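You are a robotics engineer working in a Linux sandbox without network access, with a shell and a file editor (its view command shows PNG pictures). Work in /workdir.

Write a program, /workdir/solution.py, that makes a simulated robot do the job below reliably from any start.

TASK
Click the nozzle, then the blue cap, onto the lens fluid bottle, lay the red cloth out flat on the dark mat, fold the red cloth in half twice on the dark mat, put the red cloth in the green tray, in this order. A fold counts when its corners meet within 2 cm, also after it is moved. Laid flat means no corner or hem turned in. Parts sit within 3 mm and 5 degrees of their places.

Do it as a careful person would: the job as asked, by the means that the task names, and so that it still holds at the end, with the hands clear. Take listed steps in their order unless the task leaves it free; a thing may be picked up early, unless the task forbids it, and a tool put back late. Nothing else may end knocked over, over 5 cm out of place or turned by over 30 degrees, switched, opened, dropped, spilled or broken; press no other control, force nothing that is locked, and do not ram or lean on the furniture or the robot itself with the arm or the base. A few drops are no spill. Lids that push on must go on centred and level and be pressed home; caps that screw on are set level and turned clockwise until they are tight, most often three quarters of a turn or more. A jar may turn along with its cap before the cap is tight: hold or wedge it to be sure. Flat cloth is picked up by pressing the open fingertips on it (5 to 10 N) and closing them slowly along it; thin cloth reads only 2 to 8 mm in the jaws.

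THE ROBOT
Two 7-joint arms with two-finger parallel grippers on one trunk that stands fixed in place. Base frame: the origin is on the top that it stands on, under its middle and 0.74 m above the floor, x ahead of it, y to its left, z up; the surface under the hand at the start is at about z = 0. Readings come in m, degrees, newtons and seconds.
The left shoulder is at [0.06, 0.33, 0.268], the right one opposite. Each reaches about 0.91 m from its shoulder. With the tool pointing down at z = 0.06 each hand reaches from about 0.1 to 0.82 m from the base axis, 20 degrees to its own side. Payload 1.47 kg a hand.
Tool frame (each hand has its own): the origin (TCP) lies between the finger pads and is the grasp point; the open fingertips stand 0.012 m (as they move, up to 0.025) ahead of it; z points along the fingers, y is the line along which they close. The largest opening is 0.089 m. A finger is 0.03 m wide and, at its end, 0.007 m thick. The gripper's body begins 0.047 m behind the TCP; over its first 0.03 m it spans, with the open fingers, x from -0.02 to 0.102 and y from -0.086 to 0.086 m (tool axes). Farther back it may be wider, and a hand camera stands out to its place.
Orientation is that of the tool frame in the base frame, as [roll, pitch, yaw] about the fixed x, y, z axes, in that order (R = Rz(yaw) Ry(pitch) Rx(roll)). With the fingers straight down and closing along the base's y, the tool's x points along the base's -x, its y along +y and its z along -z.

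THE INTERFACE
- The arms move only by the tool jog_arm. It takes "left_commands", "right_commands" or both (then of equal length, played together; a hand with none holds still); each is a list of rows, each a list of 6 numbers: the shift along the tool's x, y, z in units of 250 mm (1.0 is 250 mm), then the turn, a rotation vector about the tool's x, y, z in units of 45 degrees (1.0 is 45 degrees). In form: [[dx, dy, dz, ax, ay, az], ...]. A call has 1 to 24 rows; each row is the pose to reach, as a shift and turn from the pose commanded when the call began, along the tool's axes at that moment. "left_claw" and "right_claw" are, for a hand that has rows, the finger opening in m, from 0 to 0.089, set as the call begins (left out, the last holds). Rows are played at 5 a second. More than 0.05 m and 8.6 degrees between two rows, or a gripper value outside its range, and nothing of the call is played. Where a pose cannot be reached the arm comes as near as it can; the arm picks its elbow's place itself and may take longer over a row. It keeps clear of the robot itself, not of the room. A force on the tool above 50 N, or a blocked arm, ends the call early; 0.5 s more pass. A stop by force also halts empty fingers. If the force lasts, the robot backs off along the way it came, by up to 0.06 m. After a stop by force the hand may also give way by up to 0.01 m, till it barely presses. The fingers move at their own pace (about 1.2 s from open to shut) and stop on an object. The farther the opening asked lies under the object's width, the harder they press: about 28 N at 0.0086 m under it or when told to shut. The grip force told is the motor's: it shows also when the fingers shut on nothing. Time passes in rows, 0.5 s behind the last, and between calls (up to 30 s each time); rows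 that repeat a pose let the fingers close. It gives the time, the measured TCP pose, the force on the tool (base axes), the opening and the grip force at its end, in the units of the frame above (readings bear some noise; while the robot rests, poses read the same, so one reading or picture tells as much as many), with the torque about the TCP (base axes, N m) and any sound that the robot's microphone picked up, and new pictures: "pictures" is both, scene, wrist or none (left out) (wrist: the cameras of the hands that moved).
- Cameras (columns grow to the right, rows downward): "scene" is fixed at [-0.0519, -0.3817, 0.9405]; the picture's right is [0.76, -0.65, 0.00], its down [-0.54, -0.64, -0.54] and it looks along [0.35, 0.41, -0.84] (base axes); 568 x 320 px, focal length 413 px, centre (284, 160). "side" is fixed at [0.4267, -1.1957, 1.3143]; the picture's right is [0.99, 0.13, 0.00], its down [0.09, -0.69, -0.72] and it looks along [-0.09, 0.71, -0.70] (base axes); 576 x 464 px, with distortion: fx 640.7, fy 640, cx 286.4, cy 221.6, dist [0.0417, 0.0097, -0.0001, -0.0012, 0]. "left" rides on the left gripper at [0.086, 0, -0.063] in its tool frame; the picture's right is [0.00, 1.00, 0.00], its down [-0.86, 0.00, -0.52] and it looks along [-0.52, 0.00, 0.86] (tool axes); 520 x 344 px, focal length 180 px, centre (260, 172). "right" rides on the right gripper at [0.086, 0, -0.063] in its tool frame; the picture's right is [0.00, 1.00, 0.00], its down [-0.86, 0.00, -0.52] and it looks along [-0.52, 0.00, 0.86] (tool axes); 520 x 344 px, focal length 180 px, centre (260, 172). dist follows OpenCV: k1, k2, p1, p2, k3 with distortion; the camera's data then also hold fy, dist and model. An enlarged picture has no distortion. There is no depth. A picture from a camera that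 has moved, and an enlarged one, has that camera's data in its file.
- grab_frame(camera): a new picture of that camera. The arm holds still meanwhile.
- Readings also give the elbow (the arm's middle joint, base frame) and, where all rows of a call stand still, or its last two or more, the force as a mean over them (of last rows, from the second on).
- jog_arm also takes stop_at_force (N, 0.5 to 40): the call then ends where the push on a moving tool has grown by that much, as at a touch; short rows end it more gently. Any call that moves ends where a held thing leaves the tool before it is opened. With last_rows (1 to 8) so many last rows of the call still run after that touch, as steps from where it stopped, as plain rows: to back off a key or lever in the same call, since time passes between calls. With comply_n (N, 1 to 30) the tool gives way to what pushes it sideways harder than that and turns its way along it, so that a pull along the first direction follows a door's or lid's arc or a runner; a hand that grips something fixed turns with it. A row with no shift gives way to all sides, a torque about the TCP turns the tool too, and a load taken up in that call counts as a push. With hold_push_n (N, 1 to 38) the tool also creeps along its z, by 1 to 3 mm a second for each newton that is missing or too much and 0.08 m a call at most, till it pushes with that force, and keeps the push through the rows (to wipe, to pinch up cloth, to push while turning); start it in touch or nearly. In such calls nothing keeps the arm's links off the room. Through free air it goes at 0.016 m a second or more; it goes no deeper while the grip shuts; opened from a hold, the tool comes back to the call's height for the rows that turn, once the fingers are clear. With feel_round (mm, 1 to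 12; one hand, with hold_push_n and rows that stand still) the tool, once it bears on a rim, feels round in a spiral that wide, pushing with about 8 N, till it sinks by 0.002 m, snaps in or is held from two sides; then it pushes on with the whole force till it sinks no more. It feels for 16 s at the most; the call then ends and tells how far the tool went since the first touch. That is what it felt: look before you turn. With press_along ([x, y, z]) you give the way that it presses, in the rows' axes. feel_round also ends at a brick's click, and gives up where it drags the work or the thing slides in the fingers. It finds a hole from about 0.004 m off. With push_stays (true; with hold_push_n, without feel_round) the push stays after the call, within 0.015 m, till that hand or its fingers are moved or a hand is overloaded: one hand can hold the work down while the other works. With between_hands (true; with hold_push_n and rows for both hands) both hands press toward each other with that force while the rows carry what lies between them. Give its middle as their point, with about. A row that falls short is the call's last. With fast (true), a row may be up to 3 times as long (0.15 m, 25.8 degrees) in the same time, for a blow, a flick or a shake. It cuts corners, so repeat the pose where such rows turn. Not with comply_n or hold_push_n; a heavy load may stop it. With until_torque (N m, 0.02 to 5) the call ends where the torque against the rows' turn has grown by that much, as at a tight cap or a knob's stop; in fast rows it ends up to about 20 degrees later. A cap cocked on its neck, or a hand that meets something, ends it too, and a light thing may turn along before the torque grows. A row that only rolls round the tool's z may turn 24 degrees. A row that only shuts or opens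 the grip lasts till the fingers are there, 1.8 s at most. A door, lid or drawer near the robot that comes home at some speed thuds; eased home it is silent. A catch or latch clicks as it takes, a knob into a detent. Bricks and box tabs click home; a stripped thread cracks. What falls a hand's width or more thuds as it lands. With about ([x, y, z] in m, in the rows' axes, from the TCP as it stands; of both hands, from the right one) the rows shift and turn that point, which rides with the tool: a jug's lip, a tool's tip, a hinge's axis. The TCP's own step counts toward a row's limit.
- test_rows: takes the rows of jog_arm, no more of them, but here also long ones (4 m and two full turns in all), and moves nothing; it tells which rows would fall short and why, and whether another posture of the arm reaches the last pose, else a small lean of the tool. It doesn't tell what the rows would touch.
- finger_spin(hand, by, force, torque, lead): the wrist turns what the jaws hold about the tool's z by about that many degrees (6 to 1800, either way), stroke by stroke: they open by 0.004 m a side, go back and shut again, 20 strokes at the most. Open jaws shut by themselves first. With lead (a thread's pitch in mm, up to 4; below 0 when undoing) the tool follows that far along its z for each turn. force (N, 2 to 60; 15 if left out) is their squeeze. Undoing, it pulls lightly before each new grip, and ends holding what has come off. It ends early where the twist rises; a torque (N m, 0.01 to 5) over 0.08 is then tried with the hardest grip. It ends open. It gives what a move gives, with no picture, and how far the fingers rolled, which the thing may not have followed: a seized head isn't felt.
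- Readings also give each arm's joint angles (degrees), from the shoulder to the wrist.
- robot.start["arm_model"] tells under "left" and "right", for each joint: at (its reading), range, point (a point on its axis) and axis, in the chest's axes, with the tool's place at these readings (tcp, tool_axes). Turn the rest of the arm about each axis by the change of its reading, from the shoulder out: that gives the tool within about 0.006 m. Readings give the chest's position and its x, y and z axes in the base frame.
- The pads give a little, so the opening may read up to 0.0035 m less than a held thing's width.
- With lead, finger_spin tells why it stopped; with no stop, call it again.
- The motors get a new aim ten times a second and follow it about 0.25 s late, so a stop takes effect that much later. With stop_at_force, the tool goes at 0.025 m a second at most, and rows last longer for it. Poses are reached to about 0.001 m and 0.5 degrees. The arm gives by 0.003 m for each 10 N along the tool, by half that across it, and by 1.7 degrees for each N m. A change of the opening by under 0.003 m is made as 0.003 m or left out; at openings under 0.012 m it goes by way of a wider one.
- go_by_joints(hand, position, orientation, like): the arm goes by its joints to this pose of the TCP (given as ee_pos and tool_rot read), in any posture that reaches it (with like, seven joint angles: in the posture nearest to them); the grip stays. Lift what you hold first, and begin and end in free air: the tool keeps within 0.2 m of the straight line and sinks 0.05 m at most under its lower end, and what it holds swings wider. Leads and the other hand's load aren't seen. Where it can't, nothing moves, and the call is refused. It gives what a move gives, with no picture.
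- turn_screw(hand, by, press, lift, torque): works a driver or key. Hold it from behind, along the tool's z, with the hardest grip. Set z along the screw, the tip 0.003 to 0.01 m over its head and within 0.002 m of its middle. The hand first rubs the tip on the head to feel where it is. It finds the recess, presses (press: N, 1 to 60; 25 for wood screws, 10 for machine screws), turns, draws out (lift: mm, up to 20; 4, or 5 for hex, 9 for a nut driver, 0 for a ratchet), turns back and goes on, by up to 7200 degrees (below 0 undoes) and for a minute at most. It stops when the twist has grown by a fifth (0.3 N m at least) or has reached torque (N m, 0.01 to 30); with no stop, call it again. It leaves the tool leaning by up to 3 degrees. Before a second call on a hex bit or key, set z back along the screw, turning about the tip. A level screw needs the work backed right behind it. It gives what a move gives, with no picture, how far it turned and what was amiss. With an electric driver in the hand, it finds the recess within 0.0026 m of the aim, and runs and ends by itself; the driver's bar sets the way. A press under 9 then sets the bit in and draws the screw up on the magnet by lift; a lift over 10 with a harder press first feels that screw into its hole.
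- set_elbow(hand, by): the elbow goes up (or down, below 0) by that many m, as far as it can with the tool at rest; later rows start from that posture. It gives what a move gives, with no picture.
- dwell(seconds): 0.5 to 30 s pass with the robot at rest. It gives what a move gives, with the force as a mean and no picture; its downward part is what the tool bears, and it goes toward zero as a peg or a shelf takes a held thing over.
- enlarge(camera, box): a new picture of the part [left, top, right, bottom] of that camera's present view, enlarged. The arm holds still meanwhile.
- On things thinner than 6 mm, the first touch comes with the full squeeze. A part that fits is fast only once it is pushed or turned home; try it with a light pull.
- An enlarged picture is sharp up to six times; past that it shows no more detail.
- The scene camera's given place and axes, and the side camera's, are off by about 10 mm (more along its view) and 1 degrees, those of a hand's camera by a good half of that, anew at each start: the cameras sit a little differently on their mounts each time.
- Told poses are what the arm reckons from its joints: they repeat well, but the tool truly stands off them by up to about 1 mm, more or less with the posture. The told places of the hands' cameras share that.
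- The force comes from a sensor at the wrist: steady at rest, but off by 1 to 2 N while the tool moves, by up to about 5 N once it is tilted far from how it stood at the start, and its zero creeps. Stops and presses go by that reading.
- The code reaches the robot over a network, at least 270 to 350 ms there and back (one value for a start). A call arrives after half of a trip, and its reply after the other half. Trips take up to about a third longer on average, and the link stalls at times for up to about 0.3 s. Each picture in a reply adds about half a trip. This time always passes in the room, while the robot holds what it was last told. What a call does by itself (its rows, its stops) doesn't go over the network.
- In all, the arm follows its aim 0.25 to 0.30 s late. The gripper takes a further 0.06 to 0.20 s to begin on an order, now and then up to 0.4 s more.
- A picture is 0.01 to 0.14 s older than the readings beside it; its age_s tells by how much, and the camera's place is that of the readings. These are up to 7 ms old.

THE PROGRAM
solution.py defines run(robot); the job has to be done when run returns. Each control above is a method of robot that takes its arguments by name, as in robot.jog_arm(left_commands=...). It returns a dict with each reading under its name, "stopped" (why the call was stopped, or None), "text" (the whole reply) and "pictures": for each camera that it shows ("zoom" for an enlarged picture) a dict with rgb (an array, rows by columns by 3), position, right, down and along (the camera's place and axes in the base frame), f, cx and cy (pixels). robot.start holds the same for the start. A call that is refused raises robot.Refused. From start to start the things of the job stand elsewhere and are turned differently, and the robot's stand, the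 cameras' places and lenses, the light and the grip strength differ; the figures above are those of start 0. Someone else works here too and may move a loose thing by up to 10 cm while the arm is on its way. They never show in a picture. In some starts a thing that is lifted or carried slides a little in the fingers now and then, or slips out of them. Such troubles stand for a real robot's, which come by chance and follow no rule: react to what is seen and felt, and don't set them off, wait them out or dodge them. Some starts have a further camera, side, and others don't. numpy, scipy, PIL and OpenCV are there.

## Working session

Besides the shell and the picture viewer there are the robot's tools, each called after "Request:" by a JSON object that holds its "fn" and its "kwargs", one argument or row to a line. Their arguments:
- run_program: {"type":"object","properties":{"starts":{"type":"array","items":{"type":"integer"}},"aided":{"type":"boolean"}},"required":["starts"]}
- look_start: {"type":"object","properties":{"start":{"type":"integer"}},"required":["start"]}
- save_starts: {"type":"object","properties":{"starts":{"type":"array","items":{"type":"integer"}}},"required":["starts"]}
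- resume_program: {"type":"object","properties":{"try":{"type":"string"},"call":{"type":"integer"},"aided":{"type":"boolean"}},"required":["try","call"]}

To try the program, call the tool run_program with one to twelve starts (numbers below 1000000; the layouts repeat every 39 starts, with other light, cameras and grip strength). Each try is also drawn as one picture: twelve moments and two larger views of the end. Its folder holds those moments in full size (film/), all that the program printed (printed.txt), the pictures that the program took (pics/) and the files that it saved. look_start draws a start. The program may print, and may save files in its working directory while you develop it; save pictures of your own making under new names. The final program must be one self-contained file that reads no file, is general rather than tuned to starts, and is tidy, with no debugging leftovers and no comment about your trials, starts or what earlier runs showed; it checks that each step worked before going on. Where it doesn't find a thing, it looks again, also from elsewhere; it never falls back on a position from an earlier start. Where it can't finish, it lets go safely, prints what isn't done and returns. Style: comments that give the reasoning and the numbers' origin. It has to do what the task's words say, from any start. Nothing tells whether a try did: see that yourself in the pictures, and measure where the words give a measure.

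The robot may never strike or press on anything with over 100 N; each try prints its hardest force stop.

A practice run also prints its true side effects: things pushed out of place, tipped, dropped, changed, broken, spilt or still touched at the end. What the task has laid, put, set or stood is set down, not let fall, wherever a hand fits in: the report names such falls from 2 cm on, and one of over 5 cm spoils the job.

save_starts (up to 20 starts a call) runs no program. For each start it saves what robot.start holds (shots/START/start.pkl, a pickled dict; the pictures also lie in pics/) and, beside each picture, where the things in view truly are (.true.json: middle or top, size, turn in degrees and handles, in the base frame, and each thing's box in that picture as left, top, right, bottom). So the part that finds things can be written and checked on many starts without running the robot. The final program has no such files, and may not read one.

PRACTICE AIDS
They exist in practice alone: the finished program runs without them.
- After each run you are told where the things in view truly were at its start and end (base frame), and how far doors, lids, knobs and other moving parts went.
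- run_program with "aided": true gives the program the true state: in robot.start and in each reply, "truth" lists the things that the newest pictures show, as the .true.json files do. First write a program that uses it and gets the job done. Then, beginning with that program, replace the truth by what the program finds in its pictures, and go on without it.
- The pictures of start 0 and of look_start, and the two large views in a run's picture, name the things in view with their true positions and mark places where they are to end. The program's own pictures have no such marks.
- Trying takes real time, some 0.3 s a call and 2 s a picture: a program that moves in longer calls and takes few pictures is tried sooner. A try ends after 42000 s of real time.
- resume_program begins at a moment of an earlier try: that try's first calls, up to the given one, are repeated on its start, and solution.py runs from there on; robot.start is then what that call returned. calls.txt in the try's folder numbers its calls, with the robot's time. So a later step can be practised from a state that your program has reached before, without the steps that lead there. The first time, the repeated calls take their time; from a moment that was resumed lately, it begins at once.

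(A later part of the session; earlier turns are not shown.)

Request:
{"fn": "run_program", "kwargs": {
  "starts": [5,8,9,10,24,1,13,15,17,20,27,31],
  "aided": true
}}

```text
start 5: the program ran to its end; ended at 1025 s after 546 calls; force stops 0; side effects: none; picture: runs/044_start5/film.png
truly, at the start (base frame, m): lens fluid bottle middle [0.129, 0.038, 0.037], turned -63.0 degrees; white dropper nozzle middle [0.327, -0.136, 0.014], turned 64.0 degrees; blue dropper cap middle [0.128, -0.04, 0.01], turned -149.0 degrees; red cloth middle [0.27, -0.279, 0.014], its own corners [[0.184, -0.219, 0.001], [0.226, -0.3, 0.001], [0.275, -0.408, 0.001], [0.384, -0.327, 0.001]], 28% lying open; dark mat top [0.405, 0.18, 0.0], turned 90.0 degrees; cloth tray top [0.523, -0.09, 0.004], turned -84.0 degrees; green tray middle [0.523, -0.09, 0.011], turned -84.0 degrees
truly, at the end (base frame, m): lens fluid bottle middle [0.129, 0.035, 0.037], turned -67.0 degrees; white dropper nozzle middle [0.129, 0.035, 0.08], turned 104.0 degrees; blue dropper cap middle [0.129, 0.035, 0.088], turned 1.0 degrees; red cloth middle [0.428, 0.207, 0.006], its own corners [[0.496, 0.354, 0.001], [0.356, 0.343, 0.001], [0.364, 0.058, 0.001], [0.464, 0.077, 0.001]], 61% lying open; dark mat top [0.405, 0.18, 0.0], turned 90.0 degrees; cloth tray top [0.523, -0.09, 0.004], turned -84.0 degrees; small yellow t-shirt middle [0.588, 0.57, 0.035], its own corners (two of the hem, then the upper outer ends) [[0.491, 0.549, 0.002], [0.581, 0.535, 0.001], [0.66, 0.5, 0.001], [0.554, 0.668, 0.001]], the middle of its top edge [0.686, 0.609, 0.008], 23% lying open; green tray middle [0.523, -0.09, 0.011], turned -84.0 degrees; folded green t-shirt middle [0.305,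 0.551, 0.03], turned -89.0 degrees; folded orange t-shirt middle [0.311, 0.557, 0.01], turned -91.0 degrees
EXC

start 8: the program ran to its end; ended at 639 s after 379 calls; force stops 0; side effects: none; picture: runs/044_start8/film.png
truly, at the start (base frame, m): lens fluid bottle middle [0.139, -0.046, 0.037], turned -142.0 degrees; white dropper nozzle middle [0.318, -0.096, 0.014], turned 142.0 degrees; blue dropper cap middle [0.101, -0.147, 0.01], turned -180.0 degrees; red cloth middle [0.303, -0.299, 0.016], its own corners [[0.217, -0.235, 0.01], [0.269, -0.281, 0.001], [0.283, -0.427, 0.001], [0.428, -0.292, 0.001]], 31% lying open; dark mat top [0.405, 0.18, 0.0], turned 90.0 degrees; cloth tray top [0.548, -0.124, 0.004], turned -74.0 degrees; pegged wooden platter middle [0.305, -0.62, 0.019], turned -90.0 degrees; nylon glide ring middle [0.12, -0.545, 0.006], turned 90.0 degrees; green tray middle [0.548, -0.124, 0.011], turned -74.0 degrees
truly, at the end (base frame, m): lens fluid bottle middle [0.137, -0.046, 0.037], turned -140.0 degrees; white dropper nozzle middle [0.137, -0.046, 0.08], turned -148.0 degrees; blue dropper cap middle [0.137, -0.046, 0.088], turned -31.0 degrees; red cloth middle [0.393, 0.148, 0.002], its own corners [[0.405, -0.008, 0.001], [0.258, 0.227, 0.001], [0.257, 0.224, 0.001], [0.41, -0.009, 0.001]], 50% lying open; dark mat top [0.405, 0.18, 0.0], turned 90.0 degrees; cloth tray top [0.548, -0.124, 0.004], turned -74.0 degrees; green tray middle [0.548, -0.124, 0.011], turned -74.0 degrees; small yellow t-shirt middle [0.589, 0.57, 0.035], its own corners (two of the hem, then the upper outer ends) [[0.491, 0.548, 0.002], [0.581, 0.534, 0.001], [0.66, 0.499, 0.001], [0.554, 0.668, 0.001]], the middle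 of its top edge [0.686, 0.609, 0.008], 23% lying open; folded green t-shirt middle [0.305, 0.551, 0.03], turned -89.0 degrees; folded orange t-shirt middle [0.311, 0.556, 0.01], turned -91.0 degrees
flat5 none2 none2 none2

start 9: the program ran to its end; ended at 773 s after 454 calls; force stops 0; side effects: none; picture: runs/044_start9/film.png
truly, at the start (base frame, m): lens fluid bottle middle [0.299, -0.079, 0.037], turned 71.0 degrees; white dropper nozzle middle [0.197, -0.188, 0.014], turned -138.0 degrees; blue dropper cap middle [0.156, -0.074, 0.01], turned 0.0 degrees; red cloth middle [0.264, -0.3, 0.014], its own corners [[0.196, -0.225, 0.005], [0.151, -0.284, 0.02], [0.261, -0.441, 0.001], [0.383, -0.36, 0.001]], 32% lying open; dark mat top [0.405, 0.18, 0.0], turned 90.0 degrees; cloth tray top [0.584, -0.097, 0.004], turned -70.0 degrees; green tray middle [0.584, -0.097, 0.011], turned -70.0 degrees; pegged wooden platter middle [0.305, -0.62, 0.019], turned -90.0 degrees; window handle middle [0.779, -0.544, 0.537], turned to 0.0 degrees (shut 0.0, open 90.0)
truly, at the end (base frame, m): lens fluid bottle middle [0.296, -0.08, 0.037], turned 70.0 degrees; white dropper nozzle middle [0.296, -0.08, 0.08], turned -29.0 degrees; blue dropper cap middle [0.296, -0.08, 0.088], turned -25.0 degrees; red cloth middle [0.589, -0.106, 0.007], its own corners [[0.501, -0.055, 0.006], [0.506, -0.073, 0.01], [0.496, -0.062, 0.005], [0.505, -0.056, 0.005]], 27% lying open; dark mat top [0.405, 0.18, 0.0], turned 90.0 degrees; cloth tray top [0.584, -0.097, 0.004], turned -70.0 degrees; folded green t-shirt middle [0.305, 0.551, 0.03], turned -89.0 degrees; folded orange t-shirt middle [0.311, 0.556, 0.01], turned -91.0 degrees; green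 tray middle [0.584, -0.097, 0.011], turned -70.0 degrees; small yellow t-shirt middle [0.589, 0.57, 0.035], its own corners (two of the hem, then the upper outer ends) [[0.491, 0.548, 0.002], [0.581, 0.534, 0.001], [0.66, 0.499, 0.001], [0.554, 0.668, 0.001]], the middle of its top edge [0.686, 0.609, 0.008], 23% lying open
truly, parts that move: window handle turns from 0 (shut) to 90 (open) degrees: 0 at the start, 0 to 0 on the way, 0 at the end
flat6 P22 t20 T19 t19

start 10: the program ran to its end; ended at 815 s after 465 calls; force stops 0; side effects: none; picture: runs/044_start10/film.png
truly, at the start (base frame, m): lens fluid bottle middle [0.244, -0.098, 0.037], turned -67.0 degrees; white dropper nozzle middle [0.056, -0.167, 0.014], turned -65.0 degrees; blue dropper cap middle [0.172, -0.03, 0.01], turned 47.0 degrees; red cloth middle [0.238, -0.243, 0.017], its own corners [[0.153, -0.178, 0.005], [0.189, -0.248, 0.001], [0.229, -0.37, 0.001], [0.372, -0.255, 0.001]], 31% lying open; dark mat top [0.355, 0.23, 0.0], turned 90.0 degrees; cloth tray top [0.526, -0.136, 0.004], turned -94.0 degrees; pegged wooden platter middle [0.255, -0.57, 0.019], turned -90.0 degrees; iron carousel foot middle [0.265, -0.825, 0.042], turned -90.0 degrees; red spindle knob middle [0.07, -0.665, 0.01], turned 90.0 degrees; grey lens cup middle [0.07, -0.755, 0.011], turned 90.0 degrees; brass collar middle [0.07, -0.585, 0.004], turned 90.0 degrees; green tray middle [0.526, -0.136, 0.011], turned -94.0 degrees; nylon glide ring middle [0.07, -0.495, 0.006], turned 90.0 degrees; yellow-taped lens middle [0.265, -0.99, 0.024], turned -70.0 degrees; blue-taped lens middle [0.165, -0.99, 0.029], turned -80.0 degrees
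truly, at the end (base frame, m): lens fluid bottle middle [0.242, -0.1, 0.037], turned -68.0 degrees; white dropper nozzle middle [0.242, -0.1, 0.08], turned -161.0 degrees; blue dropper cap middle [0.242, -0.1, 0.088], turned 2.0 degrees; red cloth middle [0.532, -0.138, 0.007], its own corners [[0.438, -0.11, 0.007], [0.472, -0.095, 0.006], [0.458, -0.067, 0.01], [0.464, -0.065, 0.011]], 29% lying open; dark mat top [0.355, 0.23, 0.0], turned 90.0 degrees; cloth tray top [0.526, -0.136, 0.004], turned -94.0 degrees; folded green t-shirt middle [0.255, 0.601, 0.03], turned -89.0 degrees; folded orange t-shirt middle [0.261, 0.606, 0.01], turned -91.0 degrees; green tray middle [0.526, -0.136, 0.011], turned -94.0 degrees; small yellow t-shirt middle [0.539, 0.62, 0.035], its own corners (two of the hem, then the upper outer ends) [[0.441, 0.598, 0.002], [0.531, 0.584, 0.001], [0.61, 0.549, 0.001], [0.504, 0.718, 0.001]], the middle of its top edge [0.636, 0.659, 0.008], 23% lying open
flat7 none2 P39 t37 T53 t52

start 24: the program ran to its end; ended at 430 s after 259 calls; force stops 0; side effects: none; picture: runs/044_start24/film.png
truly, at the start (base frame, m): lens fluid bottle middle [0.247, -0.057, 0.037], turned -21.0 degrees; white dropper nozzle middle [0.322, -0.168, 0.014], turned -26.0 degrees; blue dropper cap middle [0.092, -0.081, 0.01], turned -20.0 degrees; red cloth middle [0.253, -0.249, 0.016], its own corners [[0.167, -0.185, 0.01], [0.219, -0.231, 0.001], [0.233, -0.377, 0.001], [0.378, -0.242, 0.001]], 31% lying open; dark mat top [0.355, 0.23, 0.0], turned 90.0 degrees; cloth tray top [0.515, -0.084, 0.004], turned -56.0 degrees; green tray middle [0.515, -0.084, 0.011], turned -56.0 degrees
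truly, at the end (base frame, m): lens fluid bottle middle [0.243, -0.056, 0.037], turned -20.0 degrees; white dropper nozzle middle [0.243, -0.056, 0.08], turned -31.0 degrees; blue dropper cap middle [0.243, -0.056, 0.088], turned 34.0 degrees; red cloth middle [0.419, 0.243, 0.003], its own corners [[0.279, 0.384, 0.002], [0.272, 0.115, 0.001], [0.564, 0.11, 0.001], [0.57, 0.364, 0.001]], 89% lying open; dark mat top [0.355, 0.23, 0.0], turned 90.0 degrees; cloth tray top [0.515, -0.084, 0.004], turned -56.0 degrees; green tray middle [0.515, -0.084, 0.011], turned -56.0 degrees; folded green t-shirt middle [0.255, 0.601, 0.03], turned -89.0 degrees; small yellow t-shirt middle [0.538, 0.62, 0.035], its own corners (two of the hem, then the upper outer ends) [[0.441, 0.599, 0.002], [0.531, 0.585, 0.001], [0.61, 0.549, 0.001], [0.504, 0.718, 0.001]], the middle of its top edge [0.636, 0.659, 0.008], 23% lying open; folded orange t-shirt middle [0.261, 0.607, 0.01], turned -91.0 degrees
flat5 none1

start 1: the program ran to its end; ended at 756 s after 398 calls; force stops 0; side effects: none; picture: runs/044_start1/film.png
truly, at the start (base frame, m): lens fluid bottle middle [0.261, -0.082, 0.037], turned -107.0 degrees; white dropper nozzle middle [0.107, 0.08, 0.014], turned 165.0 degrees; blue dropper cap middle [0.266, -0.152, 0.01], turned 27.0 degrees; red cloth middle [0.202, -0.256, 0.014], its own corners [[0.13, -0.196, 0.002], [0.093, -0.235, 0.001], [0.185, -0.386, 0.001], [0.312, -0.322, 0.001]], 29% lying open; dark mat top [0.355, 0.23, 0.0], turned 90.0 degrees; cloth tray top [0.499, -0.165, 0.004], turned -78.0 degrees; green tray middle [0.499, -0.165, 0.011], turned -78.0 degrees; pegged wooden platter middle [0.255, -0.57, 0.019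], turned -90.0 degrees
truly, at the end (base frame, m): lens fluid bottle middle [0.262, -0.085, 0.037], turned -107.0 degrees; white dropper nozzle middle [0.262, -0.085, 0.08], turned 131.0 degrees; blue dropper cap middle [0.262, -0.085, 0.088], turned 168.0 degrees; red cloth middle [0.392, 0.172, 0.004], its own corners [[0.435, 0.025, 0.001], [0.264, 0.251, 0.001], [0.263, 0.249, 0.001], [0.421, 0.027, 0.003]], 46% lying open; dark mat top [0.355, 0.23, 0.0], turned 90.0 degrees; cloth tray top [0.499, -0.165, 0.004], turned -78.0 degrees; green tray middle [0.499, -0.165, 0.011], turned -78.0 degrees; pegged wooden platter middle [0.255, -0.57, 0.019], turned -90.0 degrees
flat9 none2 none2 badstrip

start 13: the program ran to its end; ended at 1187 s after 715 calls; force stops 2, the hardest at 302 N; side effects: none; picture: runs/044_start13/film.png
truly, at the start (base frame, m): lens fluid bottle middle [0.074, -0.145, 0.037], turned -53.0 degrees; white dropper nozzle middle [0.221, -0.095, 0.014], turned -164.0 degrees; blue dropper cap middle [0.138, -0.162, 0.01], turned 97.0 degrees; red cloth middle [0.253, -0.249, 0.016], its own corners [[0.167, -0.185, 0.01], [0.219, -0.231, 0.001], [0.233, -0.377, 0.001], [0.378, -0.242, 0.001]], 31% lying open; dark mat top [0.355, 0.23, 0.0], turned 90.0 degrees; cloth tray top [0.546, -0.085, 0.004], turned -80.0 degrees; green tray middle [0.546, -0.085, 0.011], turned -80.0 degrees
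truly, at the end (base frame, m): lens fluid bottle middle [0.072, -0.122, 0.037], turned -55.0 degrees; white dropper nozzle middle [0.072, -0.122, 0.08], turned -151.0 degrees; blue dropper cap middle [0.072, -0.122, 0.088], turned -32.0 degrees; red cloth middle [0.567, -0.086, 0.009], its own corners [[0.496, -0.004, 0.005], [0.508, -0.004, 0.006], [0.517, -0.047, 0.009], [0.495, -0.017, 0.005]], 28% lying open; dark mat top [0.355, 0.23, 0.0], turned 90.0 degrees; cloth tray top [0.546, -0.085, 0.004], turned -80.0 degrees; green tray middle [0.546, -0.085, 0.011], turned -80.0 degrees
flat3 none2 P47 t45 T38 t48

start 15: the program ran to its end; ended at 952 s after 492 calls; force stops 0; side effects: none; picture: runs/044_start15/film.png
truly, at the start (base frame, m): lens fluid bottle middle [0.134, -0.22, 0.037], turned 87.0 degrees; white dropper nozzle middle [0.225, -0.201, 0.014], turned -90.0 degrees; blue dropper cap middle [0.09, -0.108, 0.01], turned 108.0 degrees; red cloth middle [0.253, -0.349, 0.016], its own corners [[0.167, -0.285, 0.01], [0.219, -0.331, 0.001], [0.233, -0.477, 0.001], [0.378, -0.342, 0.001]], 31% lying open; dark mat top [0.355, 0.13, 0.0], turned 90.0 degrees; cloth tray top [0.478, -0.17, 0.004], turned -106.0 degrees; green tray middle [0.478, -0.17, 0.011], turned -106.0 degrees; pegged wooden platter middle [0.255, -0.67, 0.019], turned -90.0 degrees
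truly, at the end (base frame, m): lens fluid bottle middle [0.137, -0.223, 0.037], turned 90.0 degrees; white dropper nozzle middle [0.137, -0.223, 0.08], turned -88.0 degrees; blue dropper cap middle [0.137, -0.223, 0.088], turned 98.0 degrees; red cloth middle [0.488, -0.165, 0.008], its own corners [[0.397, -0.161, 0.011], [0.388, -0.139, 0.006], [0.39, -0.131, 0.011], [0.401, -0.13, 0.01]], 28% lying open; dark mat top [0.355, 0.13, 0.0], turned 90.0 degrees; cloth tray top [0.478, -0.17, 0.004], turned -106.0 degrees; folded green t-shirt middle [0.255, 0.501, 0.03], turned -89.0 degrees; folded orange t-shirt middle [0.261, 0.507, 0.01], turned -91.0 degrees; green tray middle [0.478, -0.17, 0.011], turned -106.0 degrees; small yellow t-shirt middle [0.538, 0.52, 0.035], its own corners (two of the hem, then the upper outer ends) [[0.441, 0.499, 0.002], [0.531, 0.485, 0.001], [0.61, 0.449, 0.001], [0.504, 0.618, 0.001]], the middle of its top edge [0.636, 0.559, 0.008], 23% lying open
flat11 none2 none2 P19 t19 T28 t31

start 17: the program ran to its end; ended at 914 s after 489 calls; force stops 1, the hardest at 61 N; side effects: none; picture: runs/044_start17/film.png
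truly, at the start (base frame, m): lens fluid bottle middle [0.287, -0.046, 0.037], turned -83.0 degrees; white dropper nozzle middle [0.144, -0.125, 0.014], turned 7.0 degrees; blue dropper cap middle [0.267, -0.127, 0.01], turned 111.0 degrees; red cloth middle [0.223, -0.238, 0.018], its own corners [[0.154, -0.159, 0.003], [0.141, -0.24, 0.001], [0.199, -0.38, 0.001], [0.337, -0.26, 0.002]], 30% lying open; dark mat top [0.355, 0.23, 0.0], turned 90.0 degrees; cloth tray top [0.506, -0.099, 0.004], turned -64.0 degrees; window handle middle [0.729, -0.493, 0.537], turned to 0.0 degrees (shut 0.0, open 90.0); green tray middle [0.506, -0.099, 0.011], turned -64.0 degrees; pegged wooden platter middle [0.255, -0.57, 0.019], turned -90.0 degrees
truly, at the end (base frame, m): lens fluid bottle middle [0.283, -0.048, 0.037], turned -84.0 degrees; white dropper nozzle middle [0.283, -0.048, 0.08], turned -82.0 degrees; blue dropper cap middle [0.283, -0.048, 0.088], turned -91.0 degrees; red cloth middle [0.519, -0.103, 0.007], its own corners [[0.443, -0.054, 0.007], [0.438, -0.031, 0.007], [0.435, -0.035, 0.005], [0.446, -0.064, 0.013]], 28% lying open; dark mat top [0.355, 0.23, 0.0], turned 90.0 degrees; cloth tray top [0.506, -0.099, 0.004], turned -64.0 degrees; folded green t-shirt middle [0.255, 0.601, 0.03], turned -89.0 degrees; folded orange t-shirt middle [0.261, 0.607, 0.01], turned -91.0 degrees; green tray middle [0.506, -0.099, 0.011], turned -64.0 degrees; small yellow t-shirt middle [0.538, 0.62, 0.035], its own corners (two of the hem, then the upper outer ends) [[0.441, 0.599, 0.002], [0.531, 0.585, 0.001], [0.61, 0.549, 0.001], [0.504, 0.718, 0.001]], the middle of its top edge [0.636, 0.659, 0.008], 23% lying open
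truly, parts that move: window handle turns from 0 (shut) to 90 (open) degrees: 0 at the start, 0 to 0 on the way, 0 at the end
flat9 P11 t12 T24 t34

start 20: the program ran to its end; ended at 650 s after 370 calls; force stops 0; side effects: none; picture: runs/044_start20/film.png
truly, at the start (base frame, m): lens fluid bottle middle [0.197, -0.103, 0.037], turned -117.0 degrees; white dropper nozzle middle [0.064, 0.121, 0.014], turned 164.0 degrees; blue dropper cap middle [0.327, -0.097, 0.01], turned -135.0 degrees; red cloth middle [0.253, -0.249, 0.016], its own corners [[0.167, -0.185, 0.01], [0.219, -0.231, 0.001], [0.233, -0.377, 0.001], [0.378, -0.242, 0.001]], 31% lying open; dark mat top [0.355, 0.23, 0.0], turned 90.0 degrees; cloth tray top [0.495, -0.1, 0.004], turned -78.0 degrees; green tray middle [0.495, -0.1, 0.011], turned -78.0 degrees
truly, at the end (base frame, m): lens fluid bottle middle [0.19, -0.103, 0.037], turned -118.0 degrees; white dropper nozzle middle [0.19, -0.103, 0.08], turned 133.0 degrees; blue dropper cap middle [0.19, -0.103, 0.088], turned -96.0 degrees; red cloth middle [0.496, -0.101, 0.007], its own corners [[0.409, -0.049, 0.005], [0.41, -0.049, 0.006], [0.405, -0.077, 0.007], [0.406, -0.063, 0.005]], 28% lying open; dark mat top [0.355, 0.23, 0.0], turned 90.0 degrees; cloth tray top [0.495, -0.1, 0.004], turned -78.0 degrees; folded green t-shirt middle [0.255, 0.601, 0.03], turned -89.0 degrees; folded orange t-shirt middle [0.261, 0.607, 0.01], turned -91.0 degrees; green tray middle [0.495, -0.1, 0.011], turned -78.0 degrees; small yellow t-shirt middle [0.538, 0.62, 0.035], its own corners (two of the hem, then the upper outer ends) [[0.441, 0.599, 0.002], [0.531, 0.585, 0.001], [0.61, 0.549, 0.001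], [0.504, 0.718, 0.001]], the middle of its top edge [0.636, 0.659, 0.008], 23% lying open
flat6 P14 t15 T29 t28

start 27: the program ran to its end; ended at 798 s after 413 calls; force stops 0; side effects: none; picture: runs/044_start27/film.png
truly, at the start (base frame, m): lens fluid bottle middle [0.23, -0.03, 0.037], turned -138.0 degrees; white dropper nozzle middle [0.295, -0.141, 0.014], turned 81.0 degrees; blue dropper cap middle [0.124, 0.036, 0.01], turned -167.0 degrees; red cloth middle [0.22, -0.261, 0.015], its own corners [[0.142, -0.203, 0.001], [0.155, -0.271, 0.001], [0.229, -0.391, 0.001], [0.336, -0.31, 0.002]], 27% lying open; dark mat top [0.355, 0.23, 0.0], turned 90.0 degrees; cloth tray top [0.497, -0.106, 0.004], turned -69.0 degrees; green tray middle [0.497, -0.106, 0.011], turned -69.0 degrees; pegged wooden platter middle [0.255, -0.57, 0.019], turned -90.0 degrees; window handle middle [0.729, -0.493, 0.537], turned to 0.0 degrees (shut 0.0, open 90.0)
truly, at the end (base frame, m): lens fluid bottle middle [0.225, -0.03, 0.037], turned -138.0 degrees; white dropper nozzle middle [0.225, -0.03, 0.08], turned 103.0 degrees; blue dropper cap middle [0.225, -0.03, 0.088], turned -136.0 degrees; red cloth middle [0.507, -0.117, 0.007], its own corners [[0.41, -0.065, 0.005], [0.435, -0.057, 0.007], [0.437, -0.078, 0.008], [0.414, -0.072, 0.005]], 28% lying open; dark mat top [0.355, 0.23, 0.0], turned 90.0 degrees; cloth tray top [0.497, -0.106, 0.004], turned -69.0 degrees; folded green t-shirt middle [0.255, 0.601, 0.03], turned -89.0 degrees; folded orange t-shirt middle [0.261, 0.607, 0.01], turned -91.0 degrees; green tray middle [0.497, -0.106, 0.011], turned -69.0 degrees; small yellow t-shirt middle [0.538, 0.62, 0.035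], its own corners (two of the hem, then the upper outer ends) [[0.441, 0.599, 0.002], [0.531, 0.585, 0.001], [0.61, 0.549, 0.001], [0.504, 0.718, 0.001]], the middle of its top edge [0.636, 0.659, 0.008], 23% lying open
truly, parts that move: window handle turns from 0 (shut) to 90 (open) degrees: 0 at the start, 0 to 0 on the way, 0 at the end
flat6 none2 none2 P31 t26 T27 t30

start 31: the program ran to its end; ended at 1122 s after 551 calls; force stops 0; side effects: none; picture: runs/044_start31/film.png
truly, at the start (base frame, m): lens fluid bottle middle [0.098, 0.026, 0.037], turned -87.0 degrees; white dropper nozzle middle [0.296, -0.107, 0.014], turned -61.0 degrees; blue dropper cap middle [0.172, -0.053, 0.01], turned 162.0 degrees; red cloth middle [0.258, -0.307, 0.016], its own corners [[0.182, -0.226, 0.009], [0.21, -0.287, 0.001], [0.251, -0.443, 0.001], [0.322, -0.288, 0.013]], 27% lying open; dark mat top [0.405, 0.18, 0.0], turned 90.0 degrees; cloth tray top [0.543, -0.151, 0.004], turned -98.0 degrees; green tray middle [0.543, -0.151, 0.011], turned -98.0 degrees
truly, at the end (base frame, m): lens fluid bottle middle [0.093, 0.028, 0.037], turned -85.0 degrees; white dropper nozzle middle [0.093, 0.028, 0.08], turned -59.0 degrees; blue dropper cap middle [0.093, 0.028, 0.088], turned -150.0 degrees; red cloth middle [0.407, 0.158, 0.002], its own corners [[0.268, 0.311, 0.001], [0.547, 0.287, 0.016], [0.485, 0.038, 0.001], [0.259, 0.029, 0.001]], 91% lying open; dark mat top [0.405, 0.18, 0.0], turned 90.0 degrees; cloth tray top [0.543, -0.151, 0.004], turned -98.0 degrees; green tray middle [0.543, -0.151, 0.011], turned -98.0 degrees; folded green t-shirt middle [0.305, 0.551, 0.03], turned -89.0 degrees; folded orange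 t-shirt middle [0.311, 0.557, 0.01], turned -91.0 degrees
EXC
```

```bash
cd /workdir; for s in 8 9 10 24 1 13 15 17 20 27; do echo "== $s"; sed -n '/^FOLD1/,$p' runs/044_start$s/log.txt | grep -E "^(FOLD1|PINCH|OFF (tent|hung|released|t1) 1|PICK inset)" | head -7 | sed 's/np.float64//g; s/, /,/g' | cut -c1-120; done
```

```text
== 8
FOLD1 125 [0.4648 0.1912] 89 tilt 30
PINCH [('left',0.002,27.5),('right',0.002,28.2)]
OFF tent 1 e [90,-84,94,-90] u [147,147,-143,-147] z [1,1,2,1] top 0.09 spread 184
OFF hung 1 e [-3,-4,11,-8] u [147,146,-145,-150] z [33,31,31,34] top 0.179 spread 19
OFF released 1 e [-135,-137,-132,-130] u [145,144,-149,-153] z [1,2,1,1] top 0.007 spread 4
PINCH [('left',0.0028,28.1),('right',0.0024,27.4)]
PINCH [('left',0.0024,27.7),('right',0.0024,27.8)]
== 9
FOLD1 125 [0.4647 0.1921] 89 tilt 30
PINCH [('left',0.002,27.6),('right',0.002,27.8)]
OFF tent 1 e [91,-89,86,-89] u [149,144,-144,-149] z [1,3,1,1] top 0.09 spread 180
OFF hung 1 e [14,-10,1,-5] u [151,145,-143,-150] z [34,35,33,32] top 0.18 spread 25
OFF released 1 e [-134,-135,-127,-131] u [148,142,-146,-153] z [1,5,1,2] top 0.014 spread 8
PICK inset 0.012
OFF t1 1 e [366,365,357,354] u [22,16,-271,-278] z [1,5,1,2] top 0.011 spread 7
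== 10
FOLD1 125 [0.4344 0.2011] 178 tilt 30
PINCH [('left',0.0019,27.9),('right',0.0019,27.5)]
OFF tent 1 e [87,-94,88,-76] u [143,143,-145,-133] z [1,1,14,1] top 0.09 spread 181
OFF hung 1 e [2,1,21,5] u [144,146,-138,-131] z [36,32,34,42] top 0.179 spread 19
OFF released 1 e [-132,-140,-132,-127] u [143,144,-150,-140] z [1,1,1,2] top 0.013 spread 11
PICK inset 0.012
OFF t1 1 e [347,339,347,350] u [54,55,-237,-228] z [1,1,1,2] top 0.013 spread 10
== 24
FOLD1 125 [0.4549 0.222 ] -180 tilt 30
PINCH [('left',0.0019,28.3),('right',0.0,22.6)]
== 1
FOLD1 125 [0.4355 0.2014] 177 tilt 30
PINCH [('left',0.0019,27.9),('right',0.0019,28.3)]
OFF tent 1 e [88,-91,87,-90] u [146,146,-148,-141] z [1,1,1,1] top 0.09 spread 178
OFF hung 1 e [2,2,9,-9] u [146,148,-147,-142] z [33,32,35,32] top 0.179 spread 19
OFF released 1 e [-136,-138,-127,-132] u [144,145,-152,-145] z [1,2,2,3] top 0.009 spread 8
PICK inset 0.012
OFF t1 1 e [345,343,347,343] u [52,54,-243,-236] z [1,2,2,3] top 0.009 spread 9
== 13
FOLD1 125 [0.4746 0.2414] 87 tilt 30
PINCH [('left',0.002,28.1),('right',0.002,27.7)]
OFF tent 1 e [91,-89,94,-95] u [141,151,-145,-143] z [1,1,1,1] top 0.088 spread 188
OFF hung 1 e [-6,-8,9,1] u [141,151,-145,-145] z [34,33,30,31] top 0.179 spread 10
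OFF released 1 e [-134,-138,-127,-130] u [140,148,-148,-148] z [1,1,1,2] top 0.008 spread 9
PICK inset 0.007
OFF t1 1 e [402,398,406,405] u [63,70,-224,-225] z [1,1,1,2] top 0.008 spread 8
== 15
FOLD1 125 [0.4747 0.2012] 94 tilt 0
PINCH [('left',0.002,27.9),('right',0.002,27.8)]
OFF tent 1 e [92,-89,94,-90] u [139,148,-145,-143] z [1,4,3,1] top 0.089 spread 184
OFF hung 1 e [-1,-10,19,-3] u [140,150,-142,-146] z [32,33,36,32] top 0.179 spread 23
OFF released 1 e [-119,-126,-119,-125] u [142,150,-148,-146] z [1,2,1,1] top 0.013 spread 10
PICK inset 0.012
OFF t1 1 e [378,373,379,374] u [34,41,-255,-252] z [1,3,1,1] top 0.009 spread 9
== 17
FOLD1 125 [0.4725 0.2437] 90 tilt 30
PINCH [('left',0.002,27.8),('right',0.002,27.8)]
OFF tent 1 e [91,-84,91,-88] u [137,145,-145,-145] z [12,1,1,1] top 0.09 spread 179
OFF hung 1 e [8,-3,11,1] u [140,144,-147,-148] z [31,34,34,34] top 0.18 spread 12
OFF released 1 e [-136,-136,-121,-123] u [140,140,-151,-152] z [1,5,1,2] top 0.012 spread 4
PINCH [('left',0.0023,28.1),('right',0.0036,27.8)]
PICK inset 0.007
== 20
FOLD1 125 [0.4331 0.2216] 94 tilt 0
PINCH [('left',0.0019,27.7),('right',0.0019,28.0)]
OFF tent 1 e [94,-84,87,-85] u [142,149,-150,-146] z [1,1,1,1] top 0.09 spread 178
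OFF hung 1 e [0,-18,4,1] u [143,150,-150,-146] z [30,34,35,32] top 0.18 spread 20
OFF released 1 e [-118,-122,-117,-127] u [141,146,-152,-148] z [1,1,1,1] top 0.016 spread 11
PICK inset 0.012
OFF t1 1 e [362,359,354,346] u [71,76,-223,-217] z [1,1,1,1] top 0.016 spread 9
== 27
FOLD1 125 [0.4546 0.2234] 94 tilt 30
PINCH [('left',0.002,28.0),('right',0.002,28.1)]
OFF tent 1 e [93,-86,96,-88] u [141,144,-146,-145] z [4,1,1,1] top 0.089 spread 183
OFF hung 1 e [5,-2,12,2] u [143,146,-146,-145] z [32,36,32,36] top 0.179 spread 10
OFF released 1 e [-137,-134,-131,-128] u [141,142,-150,-148] z [1,1,1,2] top 0.01 spread 4
PINCH [('left',0.0,22.4),('right',0.0024,27.3)]
PINCH [('left',0.0004,27.8),('right',0.0027,28.2)]
```

```bash
cd /workdir && grep -n -i -E "stopped|force on" runs/044_start13/log.txt runs/044_start17/log.txt | grep -v "has grown" | cut -c1-420 | head
```

```text
runs/044_start13/log.txt:41:  #55 jog_arm t92.5 real131 {'stop_at_force': 3} | r n11 [0.0746, -0.1377, 0.1037] F[0.0, 0.1, 0.5] w0.0264 g27.8 J[69, -42, 17, 171, 15, 60, -2] stopped in row 11 (right hand): the force on the tool changed by as much as was asked; the commanded pose now lies on the row's line, as far along as the tool got
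runs/044_start13/log.txt:67:  #83 jog_arm t125.1 real179 {'stop_at_force': 3} | r n11 [0.0716, -0.1491, 0.1064] F[-0.2, -0.1, 0.3] w0.0204 g0.4 J[67, -47, 19, 173, 17, 64, 4] stopped in row 11 (right hand): the force on the tool changed by as much as was asked; the commanded pose now lies on the row's line, as far along as the tool got
runs/044_start13/log.txt:121:  #138 jog_arm t200.4 real280 {'stop_at_force': 8} | r n7 [0.1085, -0.1888, 0.0701] F[0.0, 0.3, -0.2] w0.0456 g0.1 J[65, -41, -17, 178, 4, 58, 37] stopped in row 4 (right hand): the force on the tool changed by as much as was asked; the commanded pose now lies on the row's line, as far along as the tool got
runs/044_start13/log.txt:139:  #156 jog_arm t226.5 real310 {'stop_at_force': 8} | r n7 [0.097, -0.1837, 0.0489] F[-0.2, 0.5, 1.3] w0.0452 g0.1 J[74, -34, 8, 178, 2, 51, -15] stopped in row 5 (right hand): the force on the tool changed by as much as was asked; the commanded pose now lies on the row's line, as far along as the tool got
runs/044_start13/log.txt:157:  #174 jog_arm t252.6 real340 {'stop_at_force': 8} | r n7 [0.0976, -0.185, 0.0419] F[-0.2, 0.1, -0.2] w0.0452 g0.0 J[74, -32, 9, 179, 2, 48, -14] stopped in row 5 (right hand): the force on the tool changed by as much as was asked; the commanded pose now lies on the row's line, as far along as the tool got
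runs/044_start13/log.txt:175:  #192 jog_arm t278.7 real371 {'stop_at_force': 8} | r n7 [0.0984, -0.1836, 0.0486] F[-0.1, 0.8, 1.2] w0.0452 g0.1 J[73, -33, 6, 178, 2, 51, -8] stopped in row 5 (right hand): the force on the tool changed by as much as was asked; the commanded pose now lies on the row's line, as far along as the tool got
runs/044_start13/log.txt:193:  #210 jog_arm t305.2 real403 {'stop_at_force': 8} | r n7 [0.0991, -0.185, 0.0414] F[0.3, -0.4, 0.9] w0.0448 g0.0 J[73, -31, 6, 178, 2, 48, -8] stopped in row 6 (right hand): the force on the tool changed by as much as was asked; the commanded pose now lies on the row's line, as far along as the tool got
runs/044_start13/log.txt:211:  #228 jog_arm t331.9 real435 {'stop_at_force': 8} | r n7 [0.099, -0.184, 0.0414] F[0.5, 0.6, 1.2] w0.0452 g0.0 J[72, -31, 7, 178, 3, 48, -8] stopped in row 6 (right hand): the force on the tool changed by as much as was asked; the commanded pose now lies on the row's line, as far along as the tool got
runs/044_start13/log.txt:229:  #246 jog_arm t358.0 real464 {'stop_at_force': 8} | r n7 [0.0986, -0.1848, 0.0406] F[0.0, 0.2, -0.4] w0.0444 g0.1 J[72, -31, 7, 178, 3, 48, -8] stopped in row 6 (right hand): the force on the tool changed by as much as was asked; the commanded pose now lies on the row's line, as far along as the tool got
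runs/044_start13/log.txt:247:  #264 jog_arm t383.9 real493 {'stop_at_force': 8} | r n7 [0.0994, -0.1823, 0.0498] F[-0.2, -0.2, 0.1] w0.0452 g0.0 J[72, -24, 7, 172, 1, 54, -7] stopped in row 5 (right hand): the force on the tool changed by as much as was asked; the commanded pose now lies on the row's line, as far along as the tool got
```

```bash
cd /workdir && grep -n -E "stopped" runs/044_start13/log.txt runs/044_start17/log.txt | grep -v "as much as was asked" | cut -c1-470 | head -6; grep -n -E "^(CHECK|PLAN|STAND|TAKE)" runs/044_start13/log.txt | cut -c1-170 | head -24
```

```text
runs/044_start13/log.txt:709:  #704 go_by_joints t1170.7 real2553 {'hand': 'left'} | l n0 [0.6175, 0.2494, 0.2535] F[-1.3, -1.3, 0.9] w0.0884 g0.0 J[5, 15, 2, 94, 3, 68, -98] stops so far: 1, the hardest at 302 N / stopped (left hand): the force on the tool passed its limit at 302 N (the readings are from after the stop); the commanded pose is now the measured one
runs/044_start13/log.txt:717:  #712 go_by_joints t1184.3 real2595 {'hand': 'left'} | l n0 [0.6303, 0.1342, 0.2955] F[-0.4, -0.4, -0.2] w0.0888 g0.0 J[4, 19, 20, 85, -11, 69, -90] stops so far: 2, the hardest at 302 N / stopped (left hand): the force on the tool passed its limit at 61 N (the readings are from after the stop); the commanded pose is now the measured one
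runs/044_start17/log.txt:166:  #181 jog_arm t281.2 real629 {'hold_push_n': 5, 'left_claw': 0.055, 'right_claw': 0.055} | l n7 [0.1464, 0.2909, 0.2798] F[2.9, -1.6, 0.4] w0.0241 g1.3 J[34, -84, -3, 157, -3, 107, 109] | r n7 [0.1965, 0.1669, 0.2587] F[0.5, 0.1, 0.0] w0.0551 g0.0 J[24, 7, 52, 108, -3, 64, 89] the left upper arm leant on something, up to 16 N / stops so far: 1, the hardest at 61 N / stopped in row 5 (left hand): the force on the tool passed its limit at
runs/044_start17/log.txt:246:  #259 jog_arm t482.7 real1154 {} | l n3 [0.1618, 0.4615, 0.03] F[-0.3, 0.5, 0.9] w0.0119 g20.6 J[-52, -24, -13, 177, 6, 42, 26] | r n3 [0.1475, 0.1783, 0.1787] F[0.8, -0.6, -0.2] w0.0 g20.4 J[-34, -17, 108, 120, 29, 49, 122] stops so far: 2, the hardest at 61 N / stopped in row 2 (left hand): the arm was blocked (arm near the other arm); the commanded pose is now the measured one
runs/044_start17/log.txt:272:  #283 jog_arm t543.2 real1311 {'stop_at_force': 3} | r n13 [0.1504, 0.2379, 0.067] F[0.9, -0.8, 0.1] w0.0455 g0.1 J[44, 40, 44, 101, -34, 53, 171] right hand out of reach, approached as far as the arm can: row 2 (row 2: the arm would meet the other arm; short by 0.006 m and 0.0 degrees) / stops so far: 3, the hardest at 61 N / stopped in row 2 (left hand): the arm was blocked (arm near the other arm); th
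runs/044_start17/log.txt:273:  #284 jog_arm t544.7 real1317 {'stop_at_force': 3} | r n13 [0.1507, 0.2389, 0.064] F[0.8, -0.6, -0.1] w0.0455 g0.1 J[40, 44, 49, 100, -39, 55, 174] stops so far: 4, the hardest at 61 N / stopped in row 3 (left hand): the arm was blocked (arm near the other arm); the commanded pose is now the measured one
22:PLAN 0.005 [ 0.225  -0.0907  0.0309] 55 [-5.676 -8.233] [ 0.0773 -0.1402  0.1039] 75
42:CHECK bears -0.0002 snaps 0 B [ 0.074 -0.145] 0 ([-1.0, 1.0, 87.0], 0) ([64.0, -17.0, 10.0], 0)
56:CHECK pushed snaps 1 B [ 0.073 -0.145] 0 ([0.0, 0.0, 81.0], 2) ([65.0, -17.0, 10.0], 0)
68:CHECK top 0.0009 snaps 1 B [ 0.073 -0.145] 0 ([0.0, 0.0, 80.0], 2) ([65.0, -17.0, 10.0], 0)
71:CHECK DONE snaps 1 B [ 0.073 -0.145] 0 ([0.0, 0.0, 80.0], 2) ([65.0, -17.0, 10.0], 0)
78:PLAN 0.005 [ 0.1432 -0.1589  0.0339] 25 [-9.0801 -4.1895] [ 0.0762 -0.1403  0.1139] 66
99:PLAN -0.020 [ 0.1001 -0.1851  0.0342] 94 [  1.0481 -15.9656] [ 0.0769 -0.1382  0.1142] 66
112:PLAN -0.020 [ 0.1073 -0.1901  0.0342] 14 [-21.3505  -5.3061] [ 0.0781 -0.1366  0.1142] 65
130:PLAN -0.017 [ 0.0989 -0.1863  0.0342] 94 [  1.1362 -15.9596] [ 0.0727 -0.1345  0.1142] 67
148:PLAN -0.016 [ 0.0996 -0.1859  0.0342] 94 [  1.0839 -15.9632] [ 0.0735 -0.1328  0.1142] 67
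166:PLAN -0.016 [ 0.0998 -0.1866  0.0342] 84 [ -1.6426 -15.9155] [ 0.0736 -0.1304  0.1142] 67
184:PLAN -0.015 [ 0.1001 -0.1861  0.0342] 84 [ -1.6635 -15.9133] [ 0.074  -0.1279  0.1142] 67
202:PLAN -0.016 [ 0.1005 -0.1853  0.0342] 84 [ -1.6776 -15.9118] [ 0.0742 -0.1255  0.1142] 67
220:PLAN -0.018 [ 0.1    -0.1862  0.0342] 84 [ -1.6567 -15.914 ] [ 0.0749 -0.1246  0.1142] 66
238:PLAN -0.017 [ 0.1001 -0.1835  0.0342] 84 [ -2.2379 -21.8859] [ 0.0759 -0.1199  0.1142] 66
256:PLAN -0.017 [ 0.1008 -0.1865  0.0342] 74 [ -4.3707 -15.3914] [ 0.0756 -0.12    0.1142] 66
274:PLAN -0.016 [ 0.101  -0.1864  0.0342] 74 [ -4.3929 -15.3851] [ 0.0754 -0.1186  0.1142] 66
292:PLAN -0.015 [ 0.1007 -0.1858  0.0342] 74 [ -4.345  -15.3987] [ 0.0759 -0.1176  0.1142] 66
310:PLAN -0.016 [ 0.0972 -0.1868  0.0342] -66 [  6.5081 -14.6166] [ 0.0797 -0.1222  0.1142] 166
342:PLAN -0.016 [ 0.1007 -0.1853  0.0342] 74 [ -4.3344 -15.4017] [ 0.076  -0.1154  0.1142] 66
369:PLAN -0.015 [ 0.0973 -0.1862  0.0342] -66 [  6.515  -14.6135] [ 0.0794 -0.1201  0.1142] 166
400:PLAN -0.016 [ 0.0976 -0.1852  0.0342] -66 [  6.5091 -14.6161] [ 0.0795 -0.1201  0.1142] 166
432:PLAN -0.016 [ 0.0963 -0.1836  0.0342] -56 [  9.0401 -13.2014] [ 0.0795 -0.1201  0.1142] 166
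455:CHECK bears -0.0009 snaps 1 B [ 0.072 -0.121] 0 ([0.0, 0.0, 80.0], 0) ([0.0, 0.0, 89.0], 1)
```

```bash
cd /workdir && for s in 8 9 10 1 13 15 17 20 27; do echo "== $s"; sed -n '/^FOLD2/,$p' runs/044_start$s/log.txt | grep -E "^(FOLD2|PINCH|CARRY|OFF (before|hung|released|t1|c1|c2|c3) 2)" | sed -E "s/np.float64//g; s/, /,/g; s/'(left|right)',//g; s/array//g; s/ top [0-9.]+//; s/lean \[.*\] ridge/ridge/; s/OFF //" | cut -c1-100; done
```

```text
== 8
FOLD2 room 0.008 ridge 36 width 0.147
before 2 e [146,150,-147,-148] u [-75,-73,-73,-70]
PINCH [(0.0028,28.1),(0.0024,27.4)]
FOLD2 room 0.008 ridge 36 width 0.148
before 2 e [141,145,-143,-142] u [-77,-75,-70,-73]
PINCH [(0.0024,27.7),(0.0024,27.8)]
FOLD2 room 0.009 ridge 32 width 0.142
before 2 e [134,139,-135,-137] u [-83,-81,-82,-79]
PINCH [(0.0024,27.5),(0.0108,27.7)]
== 9
FOLD2 room 0.006 ridge 38 width 0.146
before 2 e [142,149,-145,-151] u [-77,-80,-69,-68]
PINCH [(0.0025,27.9),(0.0032,2.9)]
hung 2 e [-24,10,-49,-32] u [-70,-81,-64,-72] z [39,41,48,38] spread 61
released 2 e [-135,-121,-136,-141] u [-75,-88,-75,-79] z [1,1,5,1] spread 22
t1 2 e [-56,-43,-47,-57] u [419,404,415,414] z [1,1,5,1] spread 20
CARRY room 0.004 tilt 0 lean [21.  0.]
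PINCH [(0.0025,28.0)]
c1 2 e [-136,-124,-120,-137] u [-62,-76,-66,-66] z [1,1,5,1] spread 18
c2 2 e [-133,-131,-116,-135] u [-45,-55,-52,-48] z [6,5,10,6] spread 20
c3 2 e [-144,-142,-128,-146] u [-36,-47,-43,-40] z [5,5,10,6] spread 19
t1 2 e [231,233,247,228] u [453,442,448,449] z [5,5,10,6] spread 19
== 10
FOLD2 room 0.011 ridge 36 width 0.148
before 2 e [147,137,-146,-144] u [-72,-68,-77,-69]
PINCH [(0.0023,27.7),(0.0019,28.4)]
FOLD2 room 0.010 ridge 36 width 0.148
before 2 e [144,132,-141,-142] u [-77,-73,-71,-78]
PINCH [(0.0023,25.3),(0.003,9.2)]
hung 2 e [-18,6,-16,-17] u [-75,-72,-69,-86] z [42,65,39,54] spread 34
released 2 e [-128,-93,-130,-117] u [-78,-59,-72,-86] z [1,2,2,1] spread 39
t1 2 e [46,80,44,56] u [347,362,353,337] z [2,2,4,2] spread 37
CARRY room 0.003 tilt 0 lean [15.  0.]
PINCH [(0.011,18.1)]
c1 2 e [-138,-105,-140,-124] u [-63,-48,-57,-75] z [2,2,4,3] spread 37
c2 2 e [-154,-122,-153,-121] u [-26,-24,-20,-62] z [10,6,11,7] spread 53
c3 2 e [-166,-134,-166,-133] u [-20,-19,-14,-56] z [10,6,11,7] spread 53
t1 2 e [175,206,175,212] u [428,435,435,399] z [10,6,11,7] spread 52
== 1
FOLD2 room 0.011 ridge 36 width 0.149
before 2 e [150,143,-147,-145] u [-70,-75,-75,-73]
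PINCH [(0.0024,27.7),(0.0019,27.9)]
FOLD2 room 0.008 ridge 38 width 0.149
before 2 e [142,132,-142,-141] u [-63,-71,-63,-65]
PINCH [(0.0036,10.2),(0.0113,27.8)]
== 13
FOLD2 room 0.010 ridge 36 width 0.147
before 2 e [148,148,-147,-140] u [-70,-72,-76,-72]
PINCH [(0.0,22.7),(0.002,28.3)]
FOLD2 room 0.011 ridge 36 width 0.142
before 2 e [145,145,-136,-143] u [-72,-70,-73,-76]
PINCH [(0.0016,27.4),(0.0032,27.1)]
hung 2 e [-45,22,-44,-41] u [-61,-73,-55,-47] z [47,58,51,49] spread 69
released 2 e [-141,-97,-140,-142] u [-71,-53,-66,-58] z [1,1,5,5] spread 47
t1 2 e [-211,-169,-209,-198] u [396,413,402,415] z [3,1,7,10] spread 45
CARRY room 0.006 tilt 0 lean [27.  0.]
PINCH [(0.0024,28.3)]
c1 2 e [-139,-98,-136,-106] u [-64,-51,-56,-43] z [5,1,8,13] spread 43
c2 2 e [-141,-129,-137,-104] u [1,-6,10,10] z [5,5,6,10] spread 38
c3 2 e [-152,-139,-149,-116] u [9,4,20,19] z [5,5,6,10] spread 38
t1 2 e [57,69,58,101] u [493,490,505,509] z [5,5,6,9] spread 48
== 15
FOLD2 room 0.009 ridge 35 width 0.146
before 2 e [149,145,-147,-140] u [-70,-75,-76,-71]
PINCH [(0.0027,28.0),(0.002,27.5)]
FOLD2 room 0.007 ridge 36 width 0.149
before 2 e [146,140,-139,-144] u [-71,-78,-73,-77]
PINCH [(0.0024,28.3),(0.0104,27.6)]
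FOLD2 room 0.009 ridge 34 width 0.148
before 2 e [148,141,-146,-143] u [-69,-77,-74,-70]
PINCH [(0.0024,27.8),(0.0041,8.9)]
hung 2 e [-3,9,-17,-9] u [-68,-67,-65,-67] z [31,36,35,34] spread 26
released 2 e [-138,-120,-138,-137] u [-67,-74,-70,-67] z [2,1,6,3] spread 19
t1 2 e [43,60,53,48] u [175,167,171,176] z [3,1,6,3] spread 19
CARRY room 0.006 tilt 30 lean [-8.7082 21.7065]
PINCH [(0.0024,28.1)]
c1 2 e [-135,-118,-120,-131] u [-65,-71,-66,-56] z [4,1,7,4] spread 21
c2 2 e [-157,-153,-136,-152] u [-27,-34,-40,-17] z [11,6,11,10] spread 28
c3 2 e [-173,-169,-149,-166] u [-27,-34,-41,-18] z [11,6,11,10] spread 28
t1 2 e [313,318,342,317] u [267,262,258,277] z [11,6,11,10] spread 31
== 17
FOLD2 room 0.008 ridge 39 width 0.149
before 2 e [148,148,-144,-144] u [-73,-76,-70,-70]
PINCH [(0.0023,28.1),(0.0036,27.8)]
hung 2 e [-18,-7,-36,-22] u [-66,-68,-65,-75] z [35,35,47,40] spread 32
released 2 e [-136,-128,-136,-135] u [-65,-73,-71,-75] z [1,1,9,1] spread 11
t1 2 e [-119,-111,-110,-114] u [364,358,359,356] z [1,1,8,1] spread 12
CARRY room 0.004 tilt 30 lean [ 3.7231 27.7998]
PINCH [(0.0026,27.6)]
c1 2 e [-123,-114,-108,-113] u [-68,-74,-62,-65] z [1,1,9,3] spread 18
c2 2 e [-148,-146,-127,-133] u [-32,-36,-33,-33] z [6,5,14,7] spread 23
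c3 2 e [-163,-161,-140,-148] u [-29,-34,-31,-30] z [7,5,13,7] spread 24
t1 2 e [97,101,131,121] u [428,425,431,430] z [7,5,13,7] spread 34
== 20
FOLD2 room 0.012 ridge 35 width 0.149
before 2 e [149,144,-150,-145] u [-74,-82,-72,-69]
PINCH [(0.0024,28.2),(0.0041,3.2)]
hung 2 e [-14,-12,-26,-23] u [-67,-76,-71,-69] z [29,38,35,33] spread 15
released 2 e [-137,-125,-138,-138] u [-67,-75,-70,-68] z [1,1,3,2] spread 14
t1 2 e [-54,-41,-48,-52] u [346,337,341,344] z [1,1,3,2] spread 15
CARRY room 0.003 tilt 30 lean [-0.2241 27.3966]
PINCH [(0.0113,24.0)]
c1 2 e [-134,-121,-124,-132] u [-67,-76,-73,-68] z [1,1,4,2] spread 15
c2 2 e [-157,-145,-130,-155] u [-51,-60,-65,-51] z [5,5,7,6] spread 30
c3 2 e [-171,-160,-146,-170] u [-50,-59,-65,-50] z [5,5,7,6] spread 29
t1 2 e [194,206,218,194] u [364,356,350,364] z [5,5,7,6] spread 28
== 27
FOLD2 room 0.012 ridge 35 width 0.146
before 2 e [149,147,-143,-142] u [-72,-70,-74,-77]
PINCH [(0.0,22.4),(0.0024,27.3)]
FOLD2 room 0.013 ridge 35 width 0.146
before 2 e [144,138,-135,-136] u [-78,-73,-82,-78]
PINCH [(0.0004,27.8),(0.0027,28.2)]
FOLD2 room 0.007 ridge 33 width 0.142
before 2 e [136,134,-127,-132] u [-88,-82,-83,-87]
PINCH [(0.0016,27.7),(0.0032,27.6)]
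hung 2 e [23,28,-39,-33] u [-88,-70,-61,-74] z [51,54,58,58] spread 67
released 2 e [-114,-105,-121,-115] u [-106,-101,-76,-88] z [1,1,3,2] spread 31
t1 2 e [6,15,6,7] u [331,334,356,349] z [1,1,3,2] spread 26
CARRY room 0.004 tilt 30 lean [-1.8449 27.9712]
PINCH [(0.0112,21.2)]
c1 2 e [-129,-119,-124,-127] u [-75,-72,-48,-55] z [1,1,4,2] spread 27
c2 2 e [-152,-144,-139,-152] u [-63,-64,-41,-41] z [5,5,8,7] spread 26
c3 2 e [-168,-158,-153,-166] u [-62,-62,-39,-40] z [5,5,8,7] spread 27
t1 2 e [157,164,175,154] u [384,387,408,411] z [5,5,8,7] spread 30
```

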